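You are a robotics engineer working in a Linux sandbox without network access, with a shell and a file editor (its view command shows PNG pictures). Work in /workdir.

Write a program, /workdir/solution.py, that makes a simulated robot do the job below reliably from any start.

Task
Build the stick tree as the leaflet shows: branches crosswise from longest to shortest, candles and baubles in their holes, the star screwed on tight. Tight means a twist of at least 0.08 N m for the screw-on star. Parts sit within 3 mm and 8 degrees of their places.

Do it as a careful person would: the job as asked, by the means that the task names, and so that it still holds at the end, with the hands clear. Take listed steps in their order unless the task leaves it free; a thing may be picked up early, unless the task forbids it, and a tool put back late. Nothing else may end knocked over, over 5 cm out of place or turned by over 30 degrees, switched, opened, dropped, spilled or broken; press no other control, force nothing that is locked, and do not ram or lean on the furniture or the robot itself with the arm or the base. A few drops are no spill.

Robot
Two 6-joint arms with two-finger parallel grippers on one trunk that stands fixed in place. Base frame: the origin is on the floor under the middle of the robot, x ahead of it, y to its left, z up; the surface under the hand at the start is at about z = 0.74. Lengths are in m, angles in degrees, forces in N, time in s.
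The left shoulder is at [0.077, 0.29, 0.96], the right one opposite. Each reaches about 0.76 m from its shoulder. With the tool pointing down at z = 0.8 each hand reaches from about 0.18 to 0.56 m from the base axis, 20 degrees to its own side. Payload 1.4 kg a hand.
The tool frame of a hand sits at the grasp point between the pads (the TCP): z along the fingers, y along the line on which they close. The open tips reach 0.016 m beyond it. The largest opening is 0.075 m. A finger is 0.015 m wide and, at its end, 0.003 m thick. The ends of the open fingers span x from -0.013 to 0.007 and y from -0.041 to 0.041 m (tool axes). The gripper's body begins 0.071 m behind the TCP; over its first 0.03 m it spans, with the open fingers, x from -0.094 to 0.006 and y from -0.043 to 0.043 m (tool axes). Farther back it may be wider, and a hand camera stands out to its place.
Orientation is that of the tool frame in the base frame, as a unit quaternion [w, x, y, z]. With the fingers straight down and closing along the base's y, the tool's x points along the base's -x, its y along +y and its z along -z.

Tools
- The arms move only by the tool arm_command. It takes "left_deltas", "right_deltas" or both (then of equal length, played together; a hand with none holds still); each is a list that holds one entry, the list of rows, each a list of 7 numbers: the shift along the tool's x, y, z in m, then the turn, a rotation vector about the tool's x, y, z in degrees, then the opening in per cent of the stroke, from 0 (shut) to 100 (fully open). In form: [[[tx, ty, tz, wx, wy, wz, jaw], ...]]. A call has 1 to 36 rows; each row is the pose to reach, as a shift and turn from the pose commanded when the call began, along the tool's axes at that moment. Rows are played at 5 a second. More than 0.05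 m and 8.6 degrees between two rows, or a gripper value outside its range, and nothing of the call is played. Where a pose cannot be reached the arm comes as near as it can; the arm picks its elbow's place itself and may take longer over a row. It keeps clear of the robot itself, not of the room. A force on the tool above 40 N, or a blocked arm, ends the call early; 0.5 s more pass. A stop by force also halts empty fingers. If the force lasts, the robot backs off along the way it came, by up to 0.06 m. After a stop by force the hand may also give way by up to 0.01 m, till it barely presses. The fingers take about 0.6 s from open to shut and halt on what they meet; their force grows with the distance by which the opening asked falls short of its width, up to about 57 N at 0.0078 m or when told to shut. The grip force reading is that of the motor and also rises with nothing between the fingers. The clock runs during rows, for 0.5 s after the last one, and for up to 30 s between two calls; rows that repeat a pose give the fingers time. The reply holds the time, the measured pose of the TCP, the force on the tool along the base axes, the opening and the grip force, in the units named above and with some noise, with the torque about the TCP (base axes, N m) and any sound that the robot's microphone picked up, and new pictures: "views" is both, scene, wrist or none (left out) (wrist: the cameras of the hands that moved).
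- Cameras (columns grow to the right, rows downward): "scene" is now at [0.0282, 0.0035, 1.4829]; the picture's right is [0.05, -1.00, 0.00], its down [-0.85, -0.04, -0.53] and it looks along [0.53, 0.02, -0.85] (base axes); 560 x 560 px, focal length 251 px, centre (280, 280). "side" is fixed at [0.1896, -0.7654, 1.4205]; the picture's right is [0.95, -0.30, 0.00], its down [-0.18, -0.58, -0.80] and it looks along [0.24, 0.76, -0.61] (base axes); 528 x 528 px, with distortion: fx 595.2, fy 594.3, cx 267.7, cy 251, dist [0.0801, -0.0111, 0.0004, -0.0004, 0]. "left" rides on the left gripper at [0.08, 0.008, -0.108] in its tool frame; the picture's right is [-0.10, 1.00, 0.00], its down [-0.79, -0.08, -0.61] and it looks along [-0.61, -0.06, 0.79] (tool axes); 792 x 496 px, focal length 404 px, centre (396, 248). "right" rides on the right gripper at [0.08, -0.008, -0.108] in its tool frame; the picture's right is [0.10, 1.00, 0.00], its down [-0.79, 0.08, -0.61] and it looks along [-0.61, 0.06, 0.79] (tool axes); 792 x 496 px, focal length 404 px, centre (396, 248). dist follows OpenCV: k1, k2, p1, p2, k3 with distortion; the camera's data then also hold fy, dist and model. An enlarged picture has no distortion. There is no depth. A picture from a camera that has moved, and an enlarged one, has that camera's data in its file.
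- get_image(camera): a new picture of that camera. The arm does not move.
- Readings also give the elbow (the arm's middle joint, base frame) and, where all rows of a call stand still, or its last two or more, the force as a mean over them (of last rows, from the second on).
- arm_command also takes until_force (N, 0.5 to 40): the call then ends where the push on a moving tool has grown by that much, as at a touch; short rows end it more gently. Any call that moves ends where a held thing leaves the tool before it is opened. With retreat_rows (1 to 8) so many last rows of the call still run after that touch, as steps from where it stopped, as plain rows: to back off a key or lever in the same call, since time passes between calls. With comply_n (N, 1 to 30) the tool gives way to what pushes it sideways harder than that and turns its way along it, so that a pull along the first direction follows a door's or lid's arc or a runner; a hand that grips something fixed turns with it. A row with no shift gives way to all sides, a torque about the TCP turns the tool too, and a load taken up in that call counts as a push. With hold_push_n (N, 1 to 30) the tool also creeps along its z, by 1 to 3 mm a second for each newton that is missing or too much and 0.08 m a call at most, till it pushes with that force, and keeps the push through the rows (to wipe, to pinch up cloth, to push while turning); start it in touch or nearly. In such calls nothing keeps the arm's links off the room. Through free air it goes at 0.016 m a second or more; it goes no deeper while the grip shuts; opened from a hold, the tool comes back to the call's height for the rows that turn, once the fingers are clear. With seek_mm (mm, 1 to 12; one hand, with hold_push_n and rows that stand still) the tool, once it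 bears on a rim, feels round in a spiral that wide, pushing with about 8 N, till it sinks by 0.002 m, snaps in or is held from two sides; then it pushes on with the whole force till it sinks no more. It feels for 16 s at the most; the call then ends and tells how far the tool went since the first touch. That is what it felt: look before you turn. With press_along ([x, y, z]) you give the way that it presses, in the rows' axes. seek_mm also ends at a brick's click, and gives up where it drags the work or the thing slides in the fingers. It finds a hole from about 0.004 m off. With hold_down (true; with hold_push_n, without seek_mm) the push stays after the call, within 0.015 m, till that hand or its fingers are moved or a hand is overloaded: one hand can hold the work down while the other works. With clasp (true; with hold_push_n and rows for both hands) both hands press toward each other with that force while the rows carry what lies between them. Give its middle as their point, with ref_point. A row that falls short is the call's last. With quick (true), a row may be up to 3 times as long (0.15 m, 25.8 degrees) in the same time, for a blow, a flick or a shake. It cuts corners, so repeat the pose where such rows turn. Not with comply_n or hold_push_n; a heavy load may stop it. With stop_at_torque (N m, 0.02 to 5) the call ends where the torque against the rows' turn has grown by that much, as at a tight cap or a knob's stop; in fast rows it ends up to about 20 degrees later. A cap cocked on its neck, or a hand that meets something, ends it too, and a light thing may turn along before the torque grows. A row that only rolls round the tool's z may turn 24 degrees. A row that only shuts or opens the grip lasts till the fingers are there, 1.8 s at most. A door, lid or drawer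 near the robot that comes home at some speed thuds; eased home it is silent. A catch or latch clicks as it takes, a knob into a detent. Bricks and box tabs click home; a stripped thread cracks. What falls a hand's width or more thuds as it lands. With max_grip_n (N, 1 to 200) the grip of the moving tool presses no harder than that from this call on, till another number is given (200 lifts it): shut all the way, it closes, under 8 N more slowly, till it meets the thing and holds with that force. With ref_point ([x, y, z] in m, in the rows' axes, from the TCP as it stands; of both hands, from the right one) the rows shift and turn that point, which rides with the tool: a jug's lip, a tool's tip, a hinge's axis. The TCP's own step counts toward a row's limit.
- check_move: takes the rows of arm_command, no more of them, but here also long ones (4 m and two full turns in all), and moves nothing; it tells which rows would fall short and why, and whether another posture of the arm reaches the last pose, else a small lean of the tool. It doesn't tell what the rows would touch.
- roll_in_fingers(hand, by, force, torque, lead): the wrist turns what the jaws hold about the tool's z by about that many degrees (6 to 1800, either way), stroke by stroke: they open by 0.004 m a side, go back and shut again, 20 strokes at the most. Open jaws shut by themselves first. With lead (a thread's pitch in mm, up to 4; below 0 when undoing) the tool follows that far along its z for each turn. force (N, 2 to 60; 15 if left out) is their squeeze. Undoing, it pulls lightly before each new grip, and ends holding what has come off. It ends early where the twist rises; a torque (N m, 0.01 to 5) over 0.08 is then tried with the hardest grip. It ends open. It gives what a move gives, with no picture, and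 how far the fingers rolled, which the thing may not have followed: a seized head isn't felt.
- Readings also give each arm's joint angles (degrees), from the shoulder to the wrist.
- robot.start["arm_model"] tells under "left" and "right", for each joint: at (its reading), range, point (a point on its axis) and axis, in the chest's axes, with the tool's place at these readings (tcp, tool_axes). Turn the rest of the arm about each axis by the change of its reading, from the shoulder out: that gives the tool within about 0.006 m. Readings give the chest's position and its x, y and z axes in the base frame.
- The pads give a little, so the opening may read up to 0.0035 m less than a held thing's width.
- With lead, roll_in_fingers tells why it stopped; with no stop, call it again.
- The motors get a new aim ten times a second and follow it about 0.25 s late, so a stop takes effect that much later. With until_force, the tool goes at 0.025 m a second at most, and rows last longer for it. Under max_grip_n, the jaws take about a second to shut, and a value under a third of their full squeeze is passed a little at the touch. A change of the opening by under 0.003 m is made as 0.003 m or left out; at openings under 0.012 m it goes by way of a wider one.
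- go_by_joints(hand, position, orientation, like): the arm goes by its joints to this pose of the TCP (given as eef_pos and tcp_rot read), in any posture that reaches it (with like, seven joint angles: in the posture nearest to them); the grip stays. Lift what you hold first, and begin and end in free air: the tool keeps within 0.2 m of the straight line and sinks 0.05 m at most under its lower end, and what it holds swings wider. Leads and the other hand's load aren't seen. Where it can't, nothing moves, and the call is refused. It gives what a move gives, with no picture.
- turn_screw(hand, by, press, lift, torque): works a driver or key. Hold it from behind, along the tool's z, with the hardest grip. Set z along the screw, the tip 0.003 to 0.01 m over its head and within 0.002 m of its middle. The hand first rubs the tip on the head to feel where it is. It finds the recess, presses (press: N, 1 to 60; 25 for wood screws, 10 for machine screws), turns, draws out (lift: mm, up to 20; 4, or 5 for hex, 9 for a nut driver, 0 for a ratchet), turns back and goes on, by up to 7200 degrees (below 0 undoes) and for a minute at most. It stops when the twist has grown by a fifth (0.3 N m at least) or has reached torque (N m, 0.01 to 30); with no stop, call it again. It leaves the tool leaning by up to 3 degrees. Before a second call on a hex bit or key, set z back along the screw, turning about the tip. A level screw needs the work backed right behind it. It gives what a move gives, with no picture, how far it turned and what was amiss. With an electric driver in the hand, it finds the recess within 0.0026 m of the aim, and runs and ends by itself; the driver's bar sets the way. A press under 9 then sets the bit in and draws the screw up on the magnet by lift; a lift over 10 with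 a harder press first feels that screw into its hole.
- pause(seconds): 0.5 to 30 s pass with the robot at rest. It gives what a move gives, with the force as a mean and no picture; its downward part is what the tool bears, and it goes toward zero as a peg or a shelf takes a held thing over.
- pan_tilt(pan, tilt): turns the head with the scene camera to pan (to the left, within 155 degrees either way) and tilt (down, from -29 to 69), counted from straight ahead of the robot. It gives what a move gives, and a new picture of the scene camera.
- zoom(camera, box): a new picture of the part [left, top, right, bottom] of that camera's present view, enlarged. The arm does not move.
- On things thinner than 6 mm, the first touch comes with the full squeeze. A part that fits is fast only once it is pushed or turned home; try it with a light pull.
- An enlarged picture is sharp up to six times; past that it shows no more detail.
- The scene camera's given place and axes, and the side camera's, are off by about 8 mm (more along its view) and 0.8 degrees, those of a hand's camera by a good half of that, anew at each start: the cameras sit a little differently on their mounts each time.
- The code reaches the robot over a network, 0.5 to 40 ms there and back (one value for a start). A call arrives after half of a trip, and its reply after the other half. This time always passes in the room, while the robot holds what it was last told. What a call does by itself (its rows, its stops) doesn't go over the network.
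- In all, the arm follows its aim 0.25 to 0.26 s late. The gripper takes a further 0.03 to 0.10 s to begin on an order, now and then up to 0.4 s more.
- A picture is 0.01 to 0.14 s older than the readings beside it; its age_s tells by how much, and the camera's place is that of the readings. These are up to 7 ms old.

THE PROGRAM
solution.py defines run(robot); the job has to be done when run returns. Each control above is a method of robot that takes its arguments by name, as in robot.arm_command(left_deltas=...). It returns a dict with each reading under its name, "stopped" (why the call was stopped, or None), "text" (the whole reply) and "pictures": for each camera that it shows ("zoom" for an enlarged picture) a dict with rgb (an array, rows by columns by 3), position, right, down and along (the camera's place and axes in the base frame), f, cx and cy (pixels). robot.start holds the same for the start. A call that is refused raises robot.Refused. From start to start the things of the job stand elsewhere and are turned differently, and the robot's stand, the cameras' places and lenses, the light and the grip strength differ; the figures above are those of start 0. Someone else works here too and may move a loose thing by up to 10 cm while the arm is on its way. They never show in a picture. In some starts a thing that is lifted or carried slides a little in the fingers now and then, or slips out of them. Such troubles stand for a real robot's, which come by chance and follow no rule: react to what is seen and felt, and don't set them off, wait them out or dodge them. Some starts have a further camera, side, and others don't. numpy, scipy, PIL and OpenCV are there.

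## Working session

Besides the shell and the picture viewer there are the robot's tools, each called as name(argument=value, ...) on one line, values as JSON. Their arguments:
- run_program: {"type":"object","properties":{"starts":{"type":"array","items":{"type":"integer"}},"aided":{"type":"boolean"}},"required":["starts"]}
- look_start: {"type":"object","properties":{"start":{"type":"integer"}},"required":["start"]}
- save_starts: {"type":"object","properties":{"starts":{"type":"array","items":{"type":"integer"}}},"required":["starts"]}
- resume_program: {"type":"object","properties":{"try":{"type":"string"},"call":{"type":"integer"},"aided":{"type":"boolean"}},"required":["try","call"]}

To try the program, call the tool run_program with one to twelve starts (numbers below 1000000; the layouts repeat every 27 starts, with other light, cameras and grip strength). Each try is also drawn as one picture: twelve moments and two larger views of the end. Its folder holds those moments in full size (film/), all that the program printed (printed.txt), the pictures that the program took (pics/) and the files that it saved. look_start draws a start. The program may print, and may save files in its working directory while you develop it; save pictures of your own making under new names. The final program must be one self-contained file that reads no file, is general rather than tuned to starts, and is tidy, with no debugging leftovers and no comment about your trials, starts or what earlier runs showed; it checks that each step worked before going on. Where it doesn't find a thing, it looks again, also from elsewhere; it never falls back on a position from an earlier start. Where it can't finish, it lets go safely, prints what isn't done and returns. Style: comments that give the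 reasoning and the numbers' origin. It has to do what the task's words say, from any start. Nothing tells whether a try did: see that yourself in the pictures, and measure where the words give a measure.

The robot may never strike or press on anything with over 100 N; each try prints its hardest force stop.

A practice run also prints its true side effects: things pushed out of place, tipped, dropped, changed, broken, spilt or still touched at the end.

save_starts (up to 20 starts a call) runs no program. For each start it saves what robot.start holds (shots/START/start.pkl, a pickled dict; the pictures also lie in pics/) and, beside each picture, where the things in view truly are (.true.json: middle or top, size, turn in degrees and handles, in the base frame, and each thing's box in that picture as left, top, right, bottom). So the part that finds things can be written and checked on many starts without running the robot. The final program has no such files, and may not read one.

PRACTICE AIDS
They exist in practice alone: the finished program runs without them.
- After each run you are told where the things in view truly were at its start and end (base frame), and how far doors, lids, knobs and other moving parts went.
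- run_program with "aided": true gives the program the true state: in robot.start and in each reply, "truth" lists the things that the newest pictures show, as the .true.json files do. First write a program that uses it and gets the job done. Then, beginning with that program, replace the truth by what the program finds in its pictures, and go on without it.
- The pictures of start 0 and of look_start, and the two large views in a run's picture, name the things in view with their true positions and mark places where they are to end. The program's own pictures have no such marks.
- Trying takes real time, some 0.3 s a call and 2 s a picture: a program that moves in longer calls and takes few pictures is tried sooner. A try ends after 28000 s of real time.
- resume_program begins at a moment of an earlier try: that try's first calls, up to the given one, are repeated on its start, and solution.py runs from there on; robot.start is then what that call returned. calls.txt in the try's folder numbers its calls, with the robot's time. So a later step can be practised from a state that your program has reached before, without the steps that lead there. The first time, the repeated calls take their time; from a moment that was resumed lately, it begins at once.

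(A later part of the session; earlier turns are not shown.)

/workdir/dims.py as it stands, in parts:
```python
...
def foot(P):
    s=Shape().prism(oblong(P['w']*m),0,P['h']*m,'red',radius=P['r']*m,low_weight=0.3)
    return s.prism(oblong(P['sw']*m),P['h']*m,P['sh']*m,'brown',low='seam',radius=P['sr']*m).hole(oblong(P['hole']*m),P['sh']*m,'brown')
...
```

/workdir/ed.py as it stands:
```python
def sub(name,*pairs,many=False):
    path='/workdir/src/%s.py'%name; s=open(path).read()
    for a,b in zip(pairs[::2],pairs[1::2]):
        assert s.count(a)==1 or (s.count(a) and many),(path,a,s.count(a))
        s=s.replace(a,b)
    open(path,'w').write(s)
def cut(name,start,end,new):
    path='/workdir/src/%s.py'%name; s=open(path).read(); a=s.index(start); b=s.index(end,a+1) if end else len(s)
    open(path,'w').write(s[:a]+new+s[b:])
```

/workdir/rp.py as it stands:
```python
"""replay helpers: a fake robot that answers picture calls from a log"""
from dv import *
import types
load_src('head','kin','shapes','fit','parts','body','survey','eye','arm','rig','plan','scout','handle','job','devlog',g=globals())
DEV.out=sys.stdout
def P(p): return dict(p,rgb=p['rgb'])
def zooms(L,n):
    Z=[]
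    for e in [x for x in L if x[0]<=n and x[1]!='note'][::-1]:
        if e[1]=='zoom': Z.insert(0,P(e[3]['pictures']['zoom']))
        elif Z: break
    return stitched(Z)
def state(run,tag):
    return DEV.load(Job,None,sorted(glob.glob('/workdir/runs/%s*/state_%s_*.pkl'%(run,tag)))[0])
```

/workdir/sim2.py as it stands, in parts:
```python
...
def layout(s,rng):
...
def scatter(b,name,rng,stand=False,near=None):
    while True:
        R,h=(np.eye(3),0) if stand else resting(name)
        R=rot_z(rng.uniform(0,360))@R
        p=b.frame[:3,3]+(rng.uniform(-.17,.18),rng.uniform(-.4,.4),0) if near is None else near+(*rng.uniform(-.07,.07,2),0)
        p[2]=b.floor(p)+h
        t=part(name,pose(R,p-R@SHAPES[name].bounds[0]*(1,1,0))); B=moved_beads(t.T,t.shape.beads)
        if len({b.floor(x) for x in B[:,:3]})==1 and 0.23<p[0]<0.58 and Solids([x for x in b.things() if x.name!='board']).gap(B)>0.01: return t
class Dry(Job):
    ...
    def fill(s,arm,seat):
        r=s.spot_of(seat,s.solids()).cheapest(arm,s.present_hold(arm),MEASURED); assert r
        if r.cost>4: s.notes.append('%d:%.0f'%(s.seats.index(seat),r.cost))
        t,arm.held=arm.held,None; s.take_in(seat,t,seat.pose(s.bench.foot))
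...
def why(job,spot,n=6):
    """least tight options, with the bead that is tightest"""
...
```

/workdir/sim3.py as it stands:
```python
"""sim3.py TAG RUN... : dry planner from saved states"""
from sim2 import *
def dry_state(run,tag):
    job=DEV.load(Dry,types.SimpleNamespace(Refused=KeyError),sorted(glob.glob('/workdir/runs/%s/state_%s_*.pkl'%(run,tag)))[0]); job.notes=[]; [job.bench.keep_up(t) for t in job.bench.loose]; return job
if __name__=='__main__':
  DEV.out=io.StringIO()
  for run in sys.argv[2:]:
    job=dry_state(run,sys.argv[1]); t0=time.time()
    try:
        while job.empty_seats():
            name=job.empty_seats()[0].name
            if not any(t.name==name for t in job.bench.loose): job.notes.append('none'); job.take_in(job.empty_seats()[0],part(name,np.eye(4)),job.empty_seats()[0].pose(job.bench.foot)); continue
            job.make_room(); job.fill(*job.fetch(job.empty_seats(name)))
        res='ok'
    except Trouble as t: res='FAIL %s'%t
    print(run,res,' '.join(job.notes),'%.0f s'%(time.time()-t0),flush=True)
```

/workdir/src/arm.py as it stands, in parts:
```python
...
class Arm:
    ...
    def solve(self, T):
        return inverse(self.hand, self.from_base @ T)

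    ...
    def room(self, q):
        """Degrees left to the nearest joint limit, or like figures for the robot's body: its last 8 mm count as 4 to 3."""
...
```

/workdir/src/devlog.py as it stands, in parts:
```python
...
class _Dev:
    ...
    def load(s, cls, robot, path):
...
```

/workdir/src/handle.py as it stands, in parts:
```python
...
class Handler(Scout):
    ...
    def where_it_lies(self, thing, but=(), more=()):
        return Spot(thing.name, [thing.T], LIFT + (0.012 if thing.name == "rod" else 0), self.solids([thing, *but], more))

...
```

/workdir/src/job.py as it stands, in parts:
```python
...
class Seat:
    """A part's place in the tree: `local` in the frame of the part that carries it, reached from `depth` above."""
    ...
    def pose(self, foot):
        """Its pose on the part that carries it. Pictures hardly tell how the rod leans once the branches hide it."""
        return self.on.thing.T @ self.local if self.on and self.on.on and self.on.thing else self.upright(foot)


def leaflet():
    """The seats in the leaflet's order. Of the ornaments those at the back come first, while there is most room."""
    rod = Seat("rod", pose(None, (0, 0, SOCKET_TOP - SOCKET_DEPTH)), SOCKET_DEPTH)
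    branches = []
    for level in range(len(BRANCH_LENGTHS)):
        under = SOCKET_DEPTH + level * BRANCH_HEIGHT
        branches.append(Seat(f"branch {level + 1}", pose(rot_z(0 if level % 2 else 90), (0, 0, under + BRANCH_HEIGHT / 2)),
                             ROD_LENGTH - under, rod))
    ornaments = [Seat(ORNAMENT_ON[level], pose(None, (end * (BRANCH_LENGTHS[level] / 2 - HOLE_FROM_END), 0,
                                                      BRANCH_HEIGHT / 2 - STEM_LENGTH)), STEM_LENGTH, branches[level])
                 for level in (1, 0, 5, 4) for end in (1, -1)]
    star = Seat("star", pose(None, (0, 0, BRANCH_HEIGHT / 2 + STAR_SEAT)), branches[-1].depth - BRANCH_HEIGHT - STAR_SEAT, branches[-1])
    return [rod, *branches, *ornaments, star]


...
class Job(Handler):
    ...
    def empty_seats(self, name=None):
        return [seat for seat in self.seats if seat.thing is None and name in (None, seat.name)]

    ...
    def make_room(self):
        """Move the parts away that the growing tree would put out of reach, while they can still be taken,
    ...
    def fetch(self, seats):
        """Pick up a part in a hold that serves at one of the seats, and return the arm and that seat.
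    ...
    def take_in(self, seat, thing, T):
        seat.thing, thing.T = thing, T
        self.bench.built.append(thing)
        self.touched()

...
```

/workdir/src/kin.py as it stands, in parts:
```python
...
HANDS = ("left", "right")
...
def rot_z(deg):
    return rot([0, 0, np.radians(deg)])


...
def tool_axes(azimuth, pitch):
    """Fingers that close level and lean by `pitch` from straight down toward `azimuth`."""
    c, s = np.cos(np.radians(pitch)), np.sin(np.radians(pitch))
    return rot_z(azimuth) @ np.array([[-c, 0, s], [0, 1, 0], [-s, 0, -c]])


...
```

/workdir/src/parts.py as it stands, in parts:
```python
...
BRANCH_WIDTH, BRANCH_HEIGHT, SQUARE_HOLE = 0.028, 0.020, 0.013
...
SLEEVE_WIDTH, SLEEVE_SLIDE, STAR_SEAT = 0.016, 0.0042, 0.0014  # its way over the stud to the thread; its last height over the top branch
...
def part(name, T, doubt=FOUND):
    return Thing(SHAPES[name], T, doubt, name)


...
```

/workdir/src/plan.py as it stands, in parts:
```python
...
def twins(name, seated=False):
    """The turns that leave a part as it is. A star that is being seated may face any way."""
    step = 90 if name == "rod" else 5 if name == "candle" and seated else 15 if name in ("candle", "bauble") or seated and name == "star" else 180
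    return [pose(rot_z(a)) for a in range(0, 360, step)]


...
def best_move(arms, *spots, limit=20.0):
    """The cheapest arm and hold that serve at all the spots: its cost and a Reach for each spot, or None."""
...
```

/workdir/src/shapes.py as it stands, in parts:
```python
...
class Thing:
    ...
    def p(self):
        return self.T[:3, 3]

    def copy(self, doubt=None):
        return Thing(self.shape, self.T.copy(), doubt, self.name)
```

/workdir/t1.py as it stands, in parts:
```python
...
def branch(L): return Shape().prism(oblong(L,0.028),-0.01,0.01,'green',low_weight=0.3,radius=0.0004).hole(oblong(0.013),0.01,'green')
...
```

```bash
cd /workdir && export OMP_NUM_THREADS=1 && python - <<'E'
from ed import *
sub('plan','''    """The turns that leave a part as it is. A star that is being seated may face any way."""
    step = 90 if name == "rod" else 5 if name == "candle" and seated else 15 if name in ("candle", "bauble") or seated and name == "star" else 180''',
'''    """The turns that leave a part as it is. A candle has so little room at its seat that it needs finer steps."""
    step = {"rod": 90, "candle": 5 if seated else 15, "bauble": 15}.get(name, 180)''')
sub('job','''    star = Seat("star", pose(None, (0, 0, BRANCH_HEIGHT / 2 + STAR_SEAT)),''','''    # The star's thread has six whole turns, so it ends facing as it is put on: in line with the longest branch.
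    star = Seat("star", pose(rot_z(90), (0, 0, BRANCH_HEIGHT / 2 + STAR_SEAT)),''')
E
R=$(ls runs/0{30,31,32}_*/state_n17_*.pkl | cut -d/ -f2 | sort -u); (python sim3.py n17 $(echo "$R" | head -14) > tmp/s1.txt 2>&1 &) ; python sim3.py n17 $(echo "$R" | tail -n +15) > tmp/s2.txt 2>&1; sleep 20; cat tmp/s1.txt tmp/s2.txt
```

```text
030_start33 ok mv:star 1 s
030_start34 ok  0 s
030_start35 ok mv:star 1 s
030_start40 ok mv:star 1 s
030_start41 ok  0 s
030_start42 ok 17:7 0 s
030_start43 FAIL there is no way to take the star  0 s
030_start48 ok  0 s
030_start49 ok  0 s
030_start53 ok  0 s
030_start54 ok  0 s
030_start57 ok  0 s
031_start39 ok mv:star 2 s
031_start45 ok mv:star 1 s
031_start55 ok  0 s
031_start58 ok  0 s
031_start59 ok 17:6 0 s
031_start63 ok mv:star 1 s
031_start67 ok mv:star 1 s
031_start73 ok mv:star 1 s
031_start75 ok mv:star 1 s
031_start78 ok mv:star 1 s
032_start101 ok  0 s
032_start80 ok  0 s
032_start86 ok none 0 s
032_start87 ok mv:star 1 s
032_start88 ok 17:4 0 s
032_start92 ok mv:star 1 s
```

```bash
cd /workdir && export OMP_NUM_THREADS=1 && cat > t132.py <<'E'
from sim3 import *
DEV.out=io.StringIO()
job=dry_state('030_start43','n17'); print([(t.name,t.p.round(3),t.T[2,:3].round(2)) for t in job.bench.loose])
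job=dry_state('030_start42','n17')
for hand in HANDS:
  arm=job.arms[hand]
  for x in (.349,.399,.449,.499):
    for y in (-.1,0,.05):
        out=[]
        for pitch in (40,50,60,70,90):
            out.append('/'.join('%2.0f'%max(-9,arm.room(arm.solve(pose(tool_axes(az,pitch),(x,y,1.02))))) for az in ((0,-45,-90) if hand=='left' else (0,-15,-30))))
        print(hand,x,y,' | '.join(out))
E
python t132.py; sed -n '/def room/,/^    def [a-z_]*(.*/p' src/arm.py | head -30
```

```text
[('star', array([0.616, 0.024, 0.748]), array([-0.2 ,  0.98,  0.07]))]
left 0.349 -0.1 17/46/35 | 31/65/52 | 37/70/47 | 28/58/42 | 17/34/35
left 0.349 0 34/51/35 | 46/65/47 | 41/53/38 | 33/42/31 | 22/24/21
left 0.349 0.05 39/52/32 | 51/59/41 | 44/47/34 | 36/36/25 | 26/17/12
left 0.399 -0.1  1/37/17 | 30/56/39 | 40/71/44 | 32/65/38 | 23/35/30
left 0.399 0 36/50/28 | 50/67/40 | 45/61/36 | 39/49/28 | 30/32/17
left 0.399 0.05 41/50/25 | 55/66/35 | 49/55/32 | 43/44/23 | 33/26/10
left 0.449 -0.1 -9/19/-9 | 13/44/14 | 37/61/37 | 37/74/35 | 29/38/27
left 0.449 0 34/46/18 | 51/64/32 | 50/70/34 | 44/58/26 | 36/34/15
left 0.449 0.05 40/48/17 | 56/65/28 | 54/64/31 | 48/53/22 | 34/33/ 9
left 0.499 -0.1 -9/-9/-9 | -9/27/-9 | 23/49/ 6 | 41/64/32 | 34/41/24
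left 0.499 0 19/31/-9 | 41/52/ 6 | 53/68/29 | 48/69/24 | 39/36/13
left 0.499 0.05 36/41/-9 | 54/59/15 | 58/69/29 | 53/64/21 | 36/35/ 7
right 0.349 -0.1 42/32/19 | 54/41/22 | 48/36/25 | 41/26/19 | 22/13/-9
right 0.349 0 34/20/ 2 | 46/27/ 3 | 41/32/ 2 | 32/22/-4 | 22/ 5/-9
right 0.349 0.05 27/ 9/-9 | 40/17/-9 | 38/25/-9 | 30/20/-9 | 19/ 3/-9
right 0.399 -0.1 45/36/23 | 59/48/30 | 54/41/31 | 46/32/21 | 28/22/ 4
right 0.399 0 36/22/-0 | 50/33/ 5 | 46/35/ 9 | 39/25/15 | 31/12/-9
right 0.399 0.05 27/ 6/-9 | 44/22/-9 | 43/33/-9 | 35/23/-9 | 27/ 9/-9
right 0.449 -0.1 45/36/22 | 61/50/33 | 59/44/34 | 54/37/24 | 33/29/10
right 0.449 0 34/19/-9 | 51/34/ 2 | 50/38/16 | 44/29/20 | 36/19/ 2
right 0.449 0.05  9/-9/-9 | 35/ 7/-9 | 46/31/-9 | 40/27/-9 | 33/16/-1
right 0.499 -0.1 42/33/18 | 60/50/32 | 62/48/36 | 58/41/27 | 34/34/16
right 0.499 0 12/-9/-9 | 38/20/-9 | 53/39/-5 | 48/33/22 | 39/24/ 7
right 0.499 0.05 -9/-9/-9 | 17/-9/-9 | 40/13/-9 | 44/30/-9 | 38/21/ 3
    def room(self, q):
        """Degrees left to the nearest joint limit, or like figures for the robot's body: its last 8 mm count as 4 to 3."""
        if q is None:
            return -90.0
        room = room_in_joints(q - self.model[OFFSET])
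        if room > -5 and (room < 15 or forward(self.hand, q)[0, 3] < BODY_CORNER[0] + 0.22):
            read = self.motors(q, 1)
            spare = 1000 * self.spare(read)
            room = min(room_in_joints(read), elbow_bend(q) - 12, max(spare - 4, 3 + spare / 8), 3 + spare)
        return room

    def carried(self, opening=None, held=True):
```

```bash
cd /workdir && export OMP_NUM_THREADS=1 && (timeout 560 python sim2.py "range(27)" 100 0.1 > tmp/s1.txt 2>&1 &) ; timeout 560 python sim2.py "range(27)" 200 0.1 > tmp/s2.txt 2>&1; sleep 5; cut -c1-170 tmp/s1.txt tmp/s2.txt
```

```text
0 [0.45 0.  ] ok mv:b6 !b1 9:5 13:6 mv:star 20 s (5)
1 [0.45 0.  ] ok !b4 !b5 !b8 9:5 13:6 !bauble 14:7 17:5 20 s (3)
2 [0.45 0.05] ok !b8 9:5 13:6 17:10 19 s (4)
3 [0.45 0.05] ok mv:b7 !b3 9:5 13:6 !star 17:5 19 s (5)
4 [0.45 0.05] ok mv:b5 mv:b8 mv:b7 !candle 9:4 13:6 !star mv:star 28 s (8)
5 [0.4  0.05] ok mv:b8 mv:baubleR 33 s (11)
6 [ 0.4 -0.1] ok mv:b6 !b2 !candle 9:5 mv:star 24 s (5)
7 [ 0.4  -0.05] FAIL there is no way to take the star [[0.203, -0.282, -0.001, 150]] !bauble 16:4 29 s (5)
8 [ 0.4  -0.05] ok mv:b8 mv:star !b6 !candle mv:baubleR mv:candle 97 s (52)
9 [ 0.45 -0.05] ok !candle mv:candle 9:7 mv:bauble 13:6 60 s (27)
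10 [0.4  0.05] ok !b4 mv:b6 mv:b7 !star 30 s (4)
11 [ 0.4  -0.05] ok mv:b2 !candle !star 34 s (8)
12 [0.45 0.  ] ok mv:baubleR mv:baubleR mv:b7 9:5 13:6 !bauble 32 s (12)
13 [0.4 0. ] ok mv:b2 mv:b8 mv:b4 mv:b1 5:6 !star mv:star 41 s (16)
14 [0.45 0.  ] ok mv:star !b5 mv:b7 9:5 !candle mv:candle !bauble 14:4 13:6 31 s (9)
15 [0.45 0.05] ok mv:b8 9:5 !candle 12:7 13:6 mv:star 30 s (11)
0 [0.45 0.  ] ok mv:b6 !candle 9:9 13:6 17:5 20 s (5)
1 [0.45 0.  ] ok mv:star !b7 9:5 !candle 12:6 13:6 27 s (7)
2 [0.45 0.05] ok mv:star 9:5 13:6 19 s (3)
3 [0.45 0.05] ok mv:b7 !b5 9:5 !bauble 14:6 13:6 24 s (5)
4 [0.45 0.05] ok mv:b5 mv:b8 mv:star mv:b7 9:5 13:6 26 s (9)
5 [0.4  0.05] ok mv:b8 mv:baubleR !b5 !b8 mv:b8 !candle mv:candle 9:4 !candle 10:4 !bauble mv:star 56 s (22)
6 [ 0.4 -0.1] ok mv:b6 !bauble mv:bauble !bauble 16:5 mv:star 48 s (23)
7 [ 0.4  -0.05] ok mv:star !b5 !candle mv:candle 43 s (14)
8 [ 0.4  -0.05] FAIL there is no way to take the bauble [[0.175, -0.183, -0.009, 128], [-0.074, 0.016, 0.004, -138]] mv:b8 mv:star !b4 !b5 !candle mv:candle 9:4 !bauble 7
9 [ 0.45 -0.05] FAIL there is no way to take the bauble [[0.111, -0.059, 0.004, 46]] !b3 !b6 mv:b6 9:5 !bauble 13:7 39 s (8)
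10 [0.4  0.05] ok !b1 mv:b6 mv:b7 17:7 31 s (4)
11 [ 0.4  -0.05] ok mv:b2 !b8 mv:star 24 s (5)
12 [0.45 0.  ] ok mv:baubleR mv:baubleR mv:b7 9:5 !bauble 13:6 mv:bauble 17:4 39 s (12)
13 [0.4 0. ] ok mv:b2 mv:b8 mv:b4 mv:b1 5:6 mv:star 41 s (16)
14 [0.45 0.  ] ok mv:star mv:b7 !b8 9:5 !candle mv:candle !bauble 14:7 13:6 35 s (12)
```

```bash
cd /workdir && export OMP_NUM_THREADS=1 && cat > t133.py <<'E'
"""random star places by the finished tree (mode a), or before the tree is built (mode b: make_room)"""
from sim2 import *
DEV.out=io.StringIO(); mode=sys.argv[1]; t0=time.time(); res=Counter()
for k in range(1000):
    if time.time()-t0>420: break
    s=[0,2,5,6,9,18,19,23,25,7,13,16][k%12]; rng=np.random.default_rng(k); b=layout(s,rng)
    job=Dry(pickle.load(open(f'shots/{s}/start.pkl','rb')),b)
    def build(seats):
        for seat in seats: job.take_in(seat,part(seat.name,np.eye(4)),seat.pose(b.foot))
    try:
        if mode=='a':
            b.loose=[]; build(job.seats[:-1]); b.loose=[scatter(b,'star',rng)]; p0=b.loose[0].p.copy()
        else:
            b.loose=[t for t in b.loose if t.name not in('rod','star')]; build(job.seats[:1]); star=scatter(b,'star',rng,near=b.foot.p+(*rng.uniform(-.12,.12,2),0)); b.loose.append(star); p0=star.p.copy()
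            for i in range(1,6):
                job.safe.update({t:t.T for t in b.loose if t is not star}); job.make_room(); b.loose=[t for t in b.loose if t.name!='branch %d'%i]; build(job.seats[i:i+1])
            b.loose=[star]; build(job.seats[6:-1]); job.notes.append('|')
        job.fill(*job.fetch(job.empty_seats('star'))); res[' '.join(n for n in job.notes if n[0]!='1')]+=1
    except Trouble as t:
        can=best_move(job.arms.values(),job.where_it_lies(b.loose[0])) is not None; res['FAIL takeable' if can else 'FAIL']+=1
        print(s,b.foot.p[:2].round(2),t,can,(p0-b.foot.p).round(3),job.notes,flush=True)
print(mode,res)
E
(timeout 550 python t133.py a > tmp/s1.txt 2>&1 &) ; timeout 550 python t133.py b > tmp/s2.txt 2>&1; sleep 5; cut -c1-170 tmp/s1.txt tmp/s2.txt
```

```text
23 [0.35 0.05] there is no way to take the star False [ 0.199 -0.206 -0.001] []
2 [0.45 0.05] there is no way to take the star False [ 0.084 -0.011  0.008] []
6 [ 0.4 -0.1] there is no way to take the star False [-0.142  0.035  0.008] []
23 [0.35 0.05] there is no way to take the star False [-0.045 -0.068  0.008] []
0 [0.45 0.  ] there is no way to take the star False [ 0.051 -0.128  0.008] []
6 [ 0.4 -0.1] there is no way to take the star False [ 0.089 -0.041  0.008] []
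7 [ 0.4  -0.05] there is no way to take the star False [0.086 0.108 0.008] []
23 [0.35 0.05] there is no way to take the star False [-0.094  0.07   0.008] []
16 [0.45 0.05] there is no way to take the star False [ 0.03  -0.121  0.008] []
9 [ 0.45 -0.05] there is no way to take the star False [0.124 0.027 0.008] []
5 [0.4  0.05] there is no way to take the star False [-0.15   0.025  0.008] []
13 [0.4 0. ] there is no way to take the star False [-0.169 -0.034  0.008] []
0 [0.45 0.  ] there is no way to take the star False [ 0.052 -0.092  0.008] []
23 [0.35 0.05] there is no way to take the star False [-0.019  0.081  0.008] []
0 [0.45 0.  ] there is no way to take the star False [ 0.012 -0.085  0.008] []
9 [ 0.45 -0.05] there is no way to take the star False [-0.145  0.024  0.008] []
16 [0.45 0.05] there is no way to take the star False [0.016 0.134 0.008] []
6 [ 0.4 -0.1] there is no way to take the star False [ 0.095 -0.027  0.008] []
9 [ 0.45 -0.05] there is no way to take the star False [ 0.118 -0.003  0.008] []
5 [0.4  0.05] there is no way to take the star False [-0.021 -0.114  0.008] []
9 [ 0.45 -0.05] there is no way to take the star False [0.114 0.037 0.008] []
19 [0.5 0. ] there is no way to take the star False [ 0.042 -0.125  0.008] []
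13 [0.4 0. ] there is no way to take the star False [-0.02  -0.084  0.008] []
23 [0.35 0.05] there is no way to take the star False [-0.072  0.094  0.008] []
6 [ 0.4 -0.1] there is no way to take the star False [ 0.197  0.232 -0.001] []
9 [ 0.45 -0.05] there is no way to take the star False [-0.079 -0.011  0.008] []
19 [0.5 0. ] there is no way to take the star False [ 0.06  -0.119  0.008] []
13 [0.4 0. ] there is no way to take the star False [ 0.028 -0.08   0.008] []
2 [0.45 0.05] there is no way to take the star False [ 0.12  -0.052  0.008] []
23 [0.35 0.05] there is no way to take the star False [-0.146  0.011  0.008] []
0 [0.45 0.  ] there is no way to take the star False [ 0.122 -0.016  0.008] []
5 [0.4  0.05] there is no way to take the star False [ 0.08  -0.032  0.008] []
13 [0.4 0. ] there is no way to take the star False [-0.095  0.007  0.008] []
6 [ 0.4 -0.1] there is no way to take the star False [ 0.172 -0.302 -0.001] []
2 [0.45 0.05] there is no way to take the star False [0.023 0.126 0.008] []
a Counter({'mv:star': 295, '': 236, 'FAIL': 35, 'mv:star mv:star': 9})
```

```bash
cd /workdir && export OMP_NUM_THREADS=1 && cat tmp/s2.txt; sed -i 's/if time.time()-t0>420: break/if time.time()-t0>400: break\n    if k%10==9: print(k,dict(res),int(time.time()-t0),flush=True)/' t133.py && timeout 560 python t133.py b 2>&1 | tail -20 | cut -c1-200
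```

```text
9 {'mv:star |': 3, '|': 2, '| mv:star': 4} 8
```

```bash
cd /workdir && export OMP_NUM_THREADS=1 && python - <<'E'
s=open('t133.py').read()
s=s.replace("star=scatter(b,'star',rng,near=b.foot.p+(*rng.uniform(-.12,.12,2),0))","star=next(t for t in iter(lambda:scatter(b,'star',rng),0) if np.linalg.norm(t.p-b.foot.p)<.2)").replace("k%10==9","k%50==49")
open('t133.py','w').write(s)
E
timeout 560 python t133.py b 2>&1 | tail -20 | cut -c1-200
```

```text
49 {'| mv:star': 25, '|': 10, 'mv:star |': 14} 43
99 {'| mv:star': 45, '|': 21, 'mv:star |': 33} 88
149 {'| mv:star': 68, '|': 39, 'mv:star |': 42} 124
199 {'| mv:star': 90, '|': 53, 'mv:star |': 56} 161
249 {'| mv:star': 111, '|': 64, 'mv:star |': 73, '| mv:star mv:star': 1} 210
299 {'| mv:star': 130, '|': 79, 'mv:star |': 89, '| mv:star mv:star': 1} 250
349 {'| mv:star': 149, '|': 95, 'mv:star |': 104, '| mv:star mv:star': 1} 286
399 {'| mv:star': 164, '|': 114, 'mv:star |': 120, '| mv:star mv:star': 1} 324
449 {'| mv:star': 182, '|': 130, 'mv:star |': 136, '| mv:star mv:star': 1} 363
b Counter({'| mv:star': 198, 'mv:star |': 150, '|': 141, '| mv:star mv:star': 3})
```

```bash
cd /workdir && export OMP_NUM_THREADS=1 && cat src/parts.py | sed -n '1,200p' | grep -n -i -B1 -A14 "stand\|BODY" | head -70; sed -n '/def spare/,/def room/p' src/arm.py; grep -n "BODY_CORNER" src/*.py | head; cat > t134.py <<'E'
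from sim3 import *
DEV.out=io.StringIO()
for tag in sys.argv[2:]:
  job=dry_state(sys.argv[1],tag); print('foot',job.bench.foot.p)
  for t in job.bench.loose:
    if t.name=='bauble':
        m=best_move(job.arms.values(),job.where_it_lies(t)); print(tag,t.p.round(3),t.T[:3,2].round(2),m and round(m[0],1))
        if m is None: why(job,job.where_it_lies(t),5)
E
python t134.py 032_start104 awake end; ls runs | grep -E "start(23|50|77|104)$"
```

```text
73-def star_shape():
74:    """The star stands in its x-z plane, on the mouth of its sleeve."""
75-    frame, half = pose(rot([np.pi / 2, 0, 0]), (0, 0, STAR_CENTRE)), STAR_THICKNESS / 2
76-    arms = [pose(rot_z(90 + 72 * i)) for i in range(5)]
77-    notch = STAR_INNER * np.array([math.cos(math.pi / 5), math.sin(math.pi / 5), 0])
78-    ray = np.array([(STAR_OUTER, -STAR_TIP / 2, 0), (STAR_OUTER, STAR_TIP / 2, 0), notch])
79-    outline = np.vstack([apply(arm, ray) for arm in arms])[:, :2]
80-    s = Shape().prism(outline, -half, half, "yellow", convex=False, frame=frame)
81-    for arm in arms:
82-        s.lump(apply(frame @ arm, [p + z * UP for p in (*ray, notch * (1, -1, 1), -notch * (1, 0, 0)) for z in (-half, half)]))
83-        s.box((0.018, 0.014), -half, half, (0.009, 0), frame @ arm).box((0.01, 0.006), -half, half, (0.023, 0), frame @ arm)
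84-    s.prism(circle(SLEEVE_WIDTH), 0, 0.014, "brass", smooth=True, high=None)
85-    s.prism(circle(SLEEVE_WIDTH), 0.014, 0.021, "brass", taper=0.55, smooth=True, low=None, high=None)
86-    return s.hole(circle(0.0063), 0, "brass", -1).post(SLEEVE_WIDTH, 0, 0.02)
87-
88-
--
92-# How far a fit may move a part (m along, degrees about the base axes): one that was just found, one that
93:# stands in a hole, and one that was measured before.
94-FOUND = ((0.01, 0.01, 0.004), (6, 6, 10))
95-FOUND_LYING = ((0.01, 0.01, 0.0015), (3, 3, 10))
96:FOUND_STANDING = ((0.01, 0.01, 0.0015), (0.6, 0.6, 10))
97-SEATED = ((0.001, 0.001, 0.0005), (1, 1, 2))
98-NUDGED = (0.001, 1)
99-TOUCHED = ((0.002, 0.002, 0.001), (1.5, 1.5, 2.5))  # the play in the holes lets the parts of the tree shift so far
100-DRIFT = (0.0003, 0.3)  # added after each look, so that old pictures fade
101-FLAT_DRIFT = ((0.0003, 0.0003, 0.00001), (0.002, 0.002, 0.3))
102-SLID = ((0.002, 0.002, 0.0001), (0.02, 0.02, 1.5))  # the foot, once the tree has been touched
103-
104-
105-def part(name, T, doubt=FOUND):
106-    return Thing(SHAPES[name], T, doubt, name)
107-
108-
109-def afresh(thing):
110-    """The doubt of a part that is measured anew. One camera hardly tells how a slim thing leans toward it."""
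--
112-        return FOUND
113:    return FOUND_STANDING if thing.T[2, 2] > 0.99 else FOUND_LYING
114-
115-
116-LYING = rot([0, np.pi / 2, 0])  # lays a part's upright direction along x
117-
118-
119-def resting(name):
120-    """A turn in which a part rests on a level top, and how high its origin is then."""
121-    tilt = np.radians(75)  # a bauble lies on its ball and the end of its stem
122-    return {"rod": (LYING, ROD_WIDTH / 2), "candle": (LYING, CANDLE_WIDTH / 2),
123-            "bauble": (rot([0, tilt, 0]), BALL_RADIUS - BALL_CENTRE * math.cos(tilt)),
124-            "star": (LYING @ rot_z(90), SLEEVE_WIDTH / 2)}.get(name, (np.eye(3), BRANCH_HEIGHT / 2))
125-
126-
127-def fixtures(frame):
--
154-
155:def robot_stand():
156:    """The plate that the arms stand on, and the post of the head."""
157-    s = Shape().box((0.26, 0.94), 0.82, 0.895, (0.035, 0)).post(0.09, 0.85, 1.6).post(0.2, 1.4, 1.62, (0.02, 0))
158-    s.lump(list(itertools.product((-0.095, 0.168), (-0.47, 0.47), (0.82, 0.895))))
159:    return Thing(s, np.eye(4), name="stand")
    def spare(self, read):
        """How much closer (m) to the robot's body the hand may be commanded."""
        return gap_to_body(moved_beads(forward(self.hand, read), hand_beads(self.hand, 0.035))) - self.body_margin

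    def room(self, q):
src/arm.py:182:        if room > -5 and (room < 15 or forward(self.hand, q)[0, 3] < BODY_CORNER[0] + 0.22):
src/body.py:5:BODY_CORNER = np.array([0.16, 0.431, 0.85])  # of the box that the robot keeps its commands out of, as check_move tells it
src/body.py:46:    box = np.linalg.norm(np.maximum(abs(beads[:, :3]) - BODY_CORNER, 0), axis=1)
foot [0.3646 0.0542 0.749 ]
awake [0.375 0.16  0.749] [ 0. -0.  1.] 0.9
awake [ 0.368 -0.32   0.75 ] [-0.    0.01  1.  ] 1.0
awake [0.453 0.434 0.749] [-0.02  0.    1.  ] 0.8
awake [ 0.189 -0.145  0.74 ] [ 0. -0.  1.] None
   right az  -1 p-30 ytilt  0 room 2 hc 2.8 rank 0 [ 4.  0. 32.] g/need -0.36 at0 gap -0.0021 [  83.   -8. -115.] [ 0.178 -0.153  0.912] [ 32.  37. -35. -45.  16. -30.]
   right az  14 p-30 ytilt  0 room -2 hc 2.8 rank 0 [ 4.  0. 32.] g/need -0.36 at0 gap -0.0021 [  83.   -8. -115.] [ 0.181 -0.156  0.912] [ 38.  39. -30. -41.  12. -21.]
   right az  14 p-30 ytilt  0 room 3 hc 4.8 rank 0 [10.  0. 30.] g/need -0.50 at0 gap -0.0029 [  83.   -8. -115.] [ 0.187 -0.154  0.911] [ 38.  40. -28. -40.  12. -21.]
   right az  29 p-30 ytilt  0 room 1 hc 4.8 rank 0 [10.  0. 30.] g/need -0.53 at0 gap -0.0022 [-85.  21. -46.] [ 0.273 -0.076  0.767] [ 44.  42. -24. -37.   7. -13.]
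   right az  11 p-30 ytilt-10 room -0 hc 4.2 rank 0 [ 4.  1. 31.] g/need -0.56 at0 gap -0.0032 [  83.   -8. -115.] [ 0.171 -0.131  0.911] [ 41.  40. -27. -38.   6. -31.]
foot [0.3647 0.0546 0.749 ]
end [ 0.189 -0.144  0.74 ] [-0.  0.  1.] None
   right az  -8 p-30 ytilt -0 room 1 hc 2.8 rank 0 [ 4.  0. 32.] g/need -0.34 at0 gap -0.0019 [  83.   -8. -115.] [ 0.178 -0.151  0.912] [ 30.  35. -37. -48.  18. -34.]
   right az -25 p-30 ytilt-10 room 1 hc 6.2 rank 0 [10. -2. 30.] g/need -0.48 at0 gap -0.0028 [  83.   -8. -115.] [ 0.189 -0.125  0.91 ] [ 27.  34. -39. -48.  16. -51.]
   right az -10 p-30 ytilt-10 room 0 hc 4.2 rank 0 [ 4.  1. 31.] g/need -0.54 at0 gap -0.0031 [  83.   -8. -115.] [ 0.178 -0.124  0.911] [ 33.  37. -34. -43.  13. -43.]
   right az  -8 p-30 ytilt -0 room 3 hc 4.8 rank 0 [10.  0. 30.] g/need -0.55 at0 gap -0.0032 [  83.   -8. -115.] [ 0.184 -0.151  0.911] [ 29.  36. -36. -47.  17. -33.]
   left az   7 p-30 ytilt -0 room 0 hc 4.8 rank 0 [10.  0. 30.] g/need -0.55 at0 gap -0.0032 [  83.    8. -115.] [ 0.184 -0.137  0.911] [-61.  72.  41. -19. -27.  65.]
007_start23
028_start50
032_start104
```

look_start(start=23)

```text
time_s: 0.0
left_eef_pos: [0.3513, 0.233, 0.9897]
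left_tcp_rot: [0.001, 0.003, 1.0, -0.002]
left_ft_force: [0.3, -0.4, -0.3]
left_wrist_torque: [-0.02, -0.02, 0.04]
left_gripper_width: 0.075
left_finger_force: 0.1
left_joint angles: [11.2, 15.3, 0.0, 84.9, 79.6, 89.8, 10.9]
left_elbow: [0.148, 0.2828, 1.2149]
right_eef_pos: [0.2606, -0.0845, 1.0161]
right_tcp_rot: [0.004, -0.005, 1.0, -0.004]
right_ft_force: [0.4, -0.9, -0.4]
right_wrist_torque: [0.02, 0.0, 0.0]
right_gripper_width: 0.075
right_finger_force: 0.0
right_joint angles: [41.7, 12.4, 0.0, 82.5, 85.0, 90.7, 41.2]
right_elbow: [0.1168, -0.2489, 1.218]
chest position: [0.0001, -0.0001, 0.9599]
chest axes: [[1.0, 0.0, 0.0], [0.0, 1.0, 0.0], [0.0, 0.0, 1.0]]
head pan, tilt: [4.9, 63.6]
pictures: runs/034_start23/pics/000_scene.png, runs/034_start23/pics/000_right.png, runs/034_start23/pics/000_left.png, runs/034_start23/pics/000_side.png
```

View /workdir/runs/034_start23/pics/000_side.png

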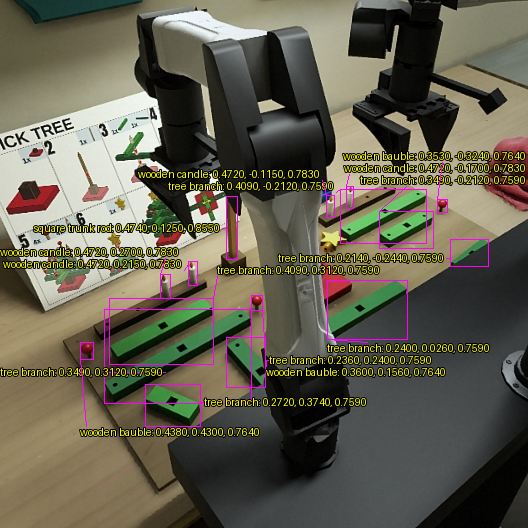

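```bash
cd /workdir && sed -n 1,125p src/body.py; sed -n 127,154p src/parts.py; grep -n "def tool_axes" -A8 src/kin.py; grep -n "JOINT_LOW\b.*=" -A2 src/kin.py | head
```

```text
# ---------------------------------------------------------------- room for the arms
# An arm is a string of beads (x, y, z, radius), measured from pictures that one hand took of the other.

FULL_OPENING = 0.075
BODY_CORNER = np.array([0.16, 0.431, 0.85])  # of the box that the robot keeps its commands out of, as check_move tells it


def finger_beads():
    """One finger with its pad at y = 0. Rows: tool z, least and most x, thickness."""
    rows = ((0.0142, -0.009, 0.005, 0.0036), (0.009, -0.014, 0.0055, 0.004), (0.003, -0.019, 0.006, 0.0046),
            (-0.003, -0.024, 0.006, 0.0056), (-0.010, -0.030, 0.0065, 0.0075), (-0.019, -0.037, 0.007, 0.011),
            (-0.030, -0.050, 0.008, 0.015), (-0.046, -0.096, 0.009, 0.021))
    return np.array([(x, t / 2, z, t / 2) for z, low, high, t in rows
                     for x in np.linspace(low + t / 2, high - t / 2, int((high - low) / max(t, 0.0055)) + 1)])


def palm_beads(hand):
    beads = [(x, y, -0.070, 0.015) for x in np.linspace(-0.083, -0.011, 4) for y in np.linspace(-0.033, 0.033, 4)]
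    beads += [(-0.044, 0, z, 0.033) for z in (-0.1, -0.125, -0.15, -0.175)] + [(-0.078, 0, -0.1, 0.02)]
    beads += [(x, 0.004 * SIDE[hand], -0.118, 0.013) for x in np.linspace(0, 0.06, 5)]
    return np.array(beads + [(0.083, 0.008 * SIDE[hand], -0.115, 0.019)])


FINGER = finger_beads()
PALM = {hand: palm_beads(hand) for hand in HANDS}


def moved_beads(T, beads):
    return np.column_stack([beads[:, :3] @ T[:3, :3].T + T[:3, 3], beads[:, 3]])


def specks(points):
    """Points as beads with no size."""
    return np.pad(np.atleast_2d(points), ((0, 0), (0, 1)))


def hand_beads(hand, opening):
    """Both fingers and the gripper's body, in the tool's frame."""
    finger = FINGER + (0, opening / 2, 0, 0)
    return np.vstack([finger, finger * (1, -1, 1, 1), PALM[hand]])


def gap_to_body(beads):
    """The robot also keeps a hand 70 mm from the axis of the column under each shoulder."""
    x, y, z = abs(beads[:, :3]).T
    box = np.linalg.norm(np.maximum(abs(beads[:, :3]) - BODY_CORNER, 0), axis=1)
    column = np.linalg.norm([x - SHOULDER_X, y - SHOULDER_Y, np.maximum(z - SHOULDER_Z, 0)], axis=0) - 0.07
    return float((np.minimum(box, column) - beads[:, 3]).min())


def link_weights():
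    """The links' beads as mixtures of shoulder, elbow, forearm's root, wrist, hand's root and the motor that
    stands out from there, with their radii."""
    spans = ((0, 1, 6, 0.042), (1, 2, 2, 0.05), (2, 3, 7, 0.04), (3, 4, 2, 0.045), (4, 5, 3, 0.036))
    rows = [(np.eye(6)[a] * (1 - s) + np.eye(6)[b] * s, r) for a, b, n, r in spans for s in np.linspace(0, 1, n)]
    return np.array([w for w, _ in rows[1:]]), np.array([r for _, r in rows[1:]])


LINK_MIX, LINK_RADII = link_weights()


def arm_beads(hand, q, carried):
    """The whole arm at joint angles q; `carried` are the beads that ride in the tool's frame."""
    T, points, axes = chain(hand, q)
    root = points[2] + rot(axes[1] * (q[1] - q[2]))[:, 2] * FOREARM[1]
    knots = np.array([points[1], points[2], root, points[3], points[4], points[4] + 0.068 * axes[4]])
    return np.vstack([np.column_stack([LINK_MIX @ knots, LINK_RADII]), moved_beads(T, carried)])


class Solids:
    """Things to keep off, and the beads of another arm, for quick measures of the gap to them."""

    def __init__(self, things, beads=None):
        rows = [(inv(t.T @ T), half, radius) for t in things for T, half, radius in t.shape.solids]
        self.turn = np.hstack([T[:3, :3].T for T, _, _ in rows])
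        self.shift = np.hstack([T[:3, 3] for T, _, _ in rows])
        self.half, self.radius = np.hstack([half for _, half, _ in rows]), np.array([r for _, _, r in rows])
        self.beads = beads

    def gaps(self, beads):
        """For each bead, the distance to the nearest solid; below 0 inside one."""
        out = abs(beads[:, :3] @ self.turn + self.shift) - self.half
        x, y, z = out[:, 0::3], out[:, 1::3], out[:, 2::3]
        far = np.sqrt(np.maximum(x, 0) ** 2 + np.maximum(y, 0) ** 2 + np.maximum(z, 0) ** 2)
        far = (far + np.minimum(np.maximum(np.maximum(x, y), z), 0) - self.radius).min(1)
        if self.beads is not None:
            far = np.minimum(far, (cdist(beads[:, :3], self.beads[:, :3]) - self.beads[:, 3]).min(1))
        return far - beads[:, 3]

    def gap(self, beads):
        return float(self.gaps(beads).min())


class Cover:
    """Beads as something that hides what lies behind them from a camera."""

    def __init__(self, beads, margin=0.0015, carrier=None):
        self.beads, self.margin, self.carrier = beads, margin, carrier
        self.T, self.shape, self.bounds = np.eye(4), self, (np.zeros(3), np.inf)

    def hides(self, eye, points, margin):
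        centres = self.beads[:, :3] - eye
        apart = np.linalg.norm(centres, axis=1)
        keep = apart > self.beads[:, 3] + 0.03  # a hand's camera is not hidden by its own mount
        sight = points - eye
        length = np.linalg.norm(sight, axis=1, keepdims=True)
        along = sight / length @ centres[keep].T
        reach = np.clip(along, 0, length)
        return (apart[keep] ** 2 - 2 * along * reach + reach ** 2 < (self.beads[keep, 3] + margin) ** 2).any(1)


def find_way(arm, carried, goal, solids, margin, tries, rng):
    """Joint angles from the arm's own to the goal whose straight links keep `margin` from the solids, or None.
    Two trees grow toward each other, from near the direct line outward; then corners are cut."""
    start = arm.q
    ends = [(beads, solids.gap(beads)) for beads in (arm.beads(start, carried), arm.beads(goal, carried))]
    least_room = min(4, arm.room(start) - 0.4, arm.room(goal) - 0.4)

    def room(q):
        """The gap beyond what is asked. An end that lies closer than the margin has to be left at a slope."""
        beads = arm.beads(q, carried)
        need = min([margin] + [g - 0.003 + 0.2 * abs(beads - b).max() for b, g in ends])
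        return solids.gap(beads) - need if arm.room(q) >= least_room else -1.0

    def reach(a, b):
def fixtures(frame):
    """The rod's holder, the racks and the board, in the frame of the place where the foot is set out."""
    def at(x, y):
        return frame @ pose(None, (x, y, 0))

    rack = block_shape(0.027, 0.205, RACK_HEIGHT, RACK_HOLES)
    board = Shape().prism(oblong(0.319, 0.800), -BOARD_HEIGHT, 0, "wood", low=None).box((0.319, 0.800), -0.03, 0)
    return [Thing(block_shape(0.032, 0.036, 0.0297), at(0.125, 0.075), name="holder"),
            Thing(rack, at(0.1233, 0.2477), name="rack"), Thing(rack, at(0.1233, -0.2477), name="rack"),
            Thing(board, at(-0.0105, 0), name="board")]


def surroundings(frame):
    """What the arms have to keep off besides the kit: the table, the peg, the tray and the walls."""
    s = Shape().box((1.2, 3.0), -0.3, -BOARD_HEIGHT, (0.385, 0)).post(0.006, -0.003, 0.009, (0.123, -0.075))
    s.box((0.13, 0.11), -0.02, 0.02, (0.25, -0.185))
    s.box((0.2, 3.0), 0, 1.0, (0.57, 0)).box((3.0, 0.2), -0.5, 1.0, (0, 0.75))
    return Thing(s, frame, name="room")


def leaflet_card(T):
    """The leaflet is an A3 card that leans back by 30 degrees. T is the middle of its lower edge."""
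    face = pose(rot([0, np.radians(-60), 0]))
    s = Shape().box((0.3, 0.43), -0.12, 0.004, (0.15, 0), face)
    s.lump([*apply(face, [(0, -0.21, 0), (0.297, -0.21, 0), (0.297, 0.21, 0), (0, 0.21, 0)]), (0.16, -0.21, 0), (0.16, 0.21, 0)])
    return Thing(s, T, name="leaflet")


87:def tool_axes(azimuth, pitch):
88-    """Fingers that close level and lean by `pitch` from straight down toward `azimuth`."""
89-    c, s = np.cos(np.radians(pitch)), np.sin(np.radians(pitch))
90-    return rot_z(azimuth) @ np.array([[-c, 0, s], [0, 1, 0], [-s, 0, -c]])
91-
92-
93-# ---------------------------------------------------------------- the arms' geometry
94-# Link sizes from robot.start["arm_model"]. Joint angles are in radians and, for both arms alike,
95-# zero with the upper arm upright, the forearm level and the fingers straight down.
100:JOINT_LOW = np.radians([-148, -88, -85, -178, -88, -118])
101-JOINT_HIGH = np.radians([148, 118, 88, -2, 88, 118])
102-FOREARM_LENGTH = float(np.hypot(*FOREARM))
```

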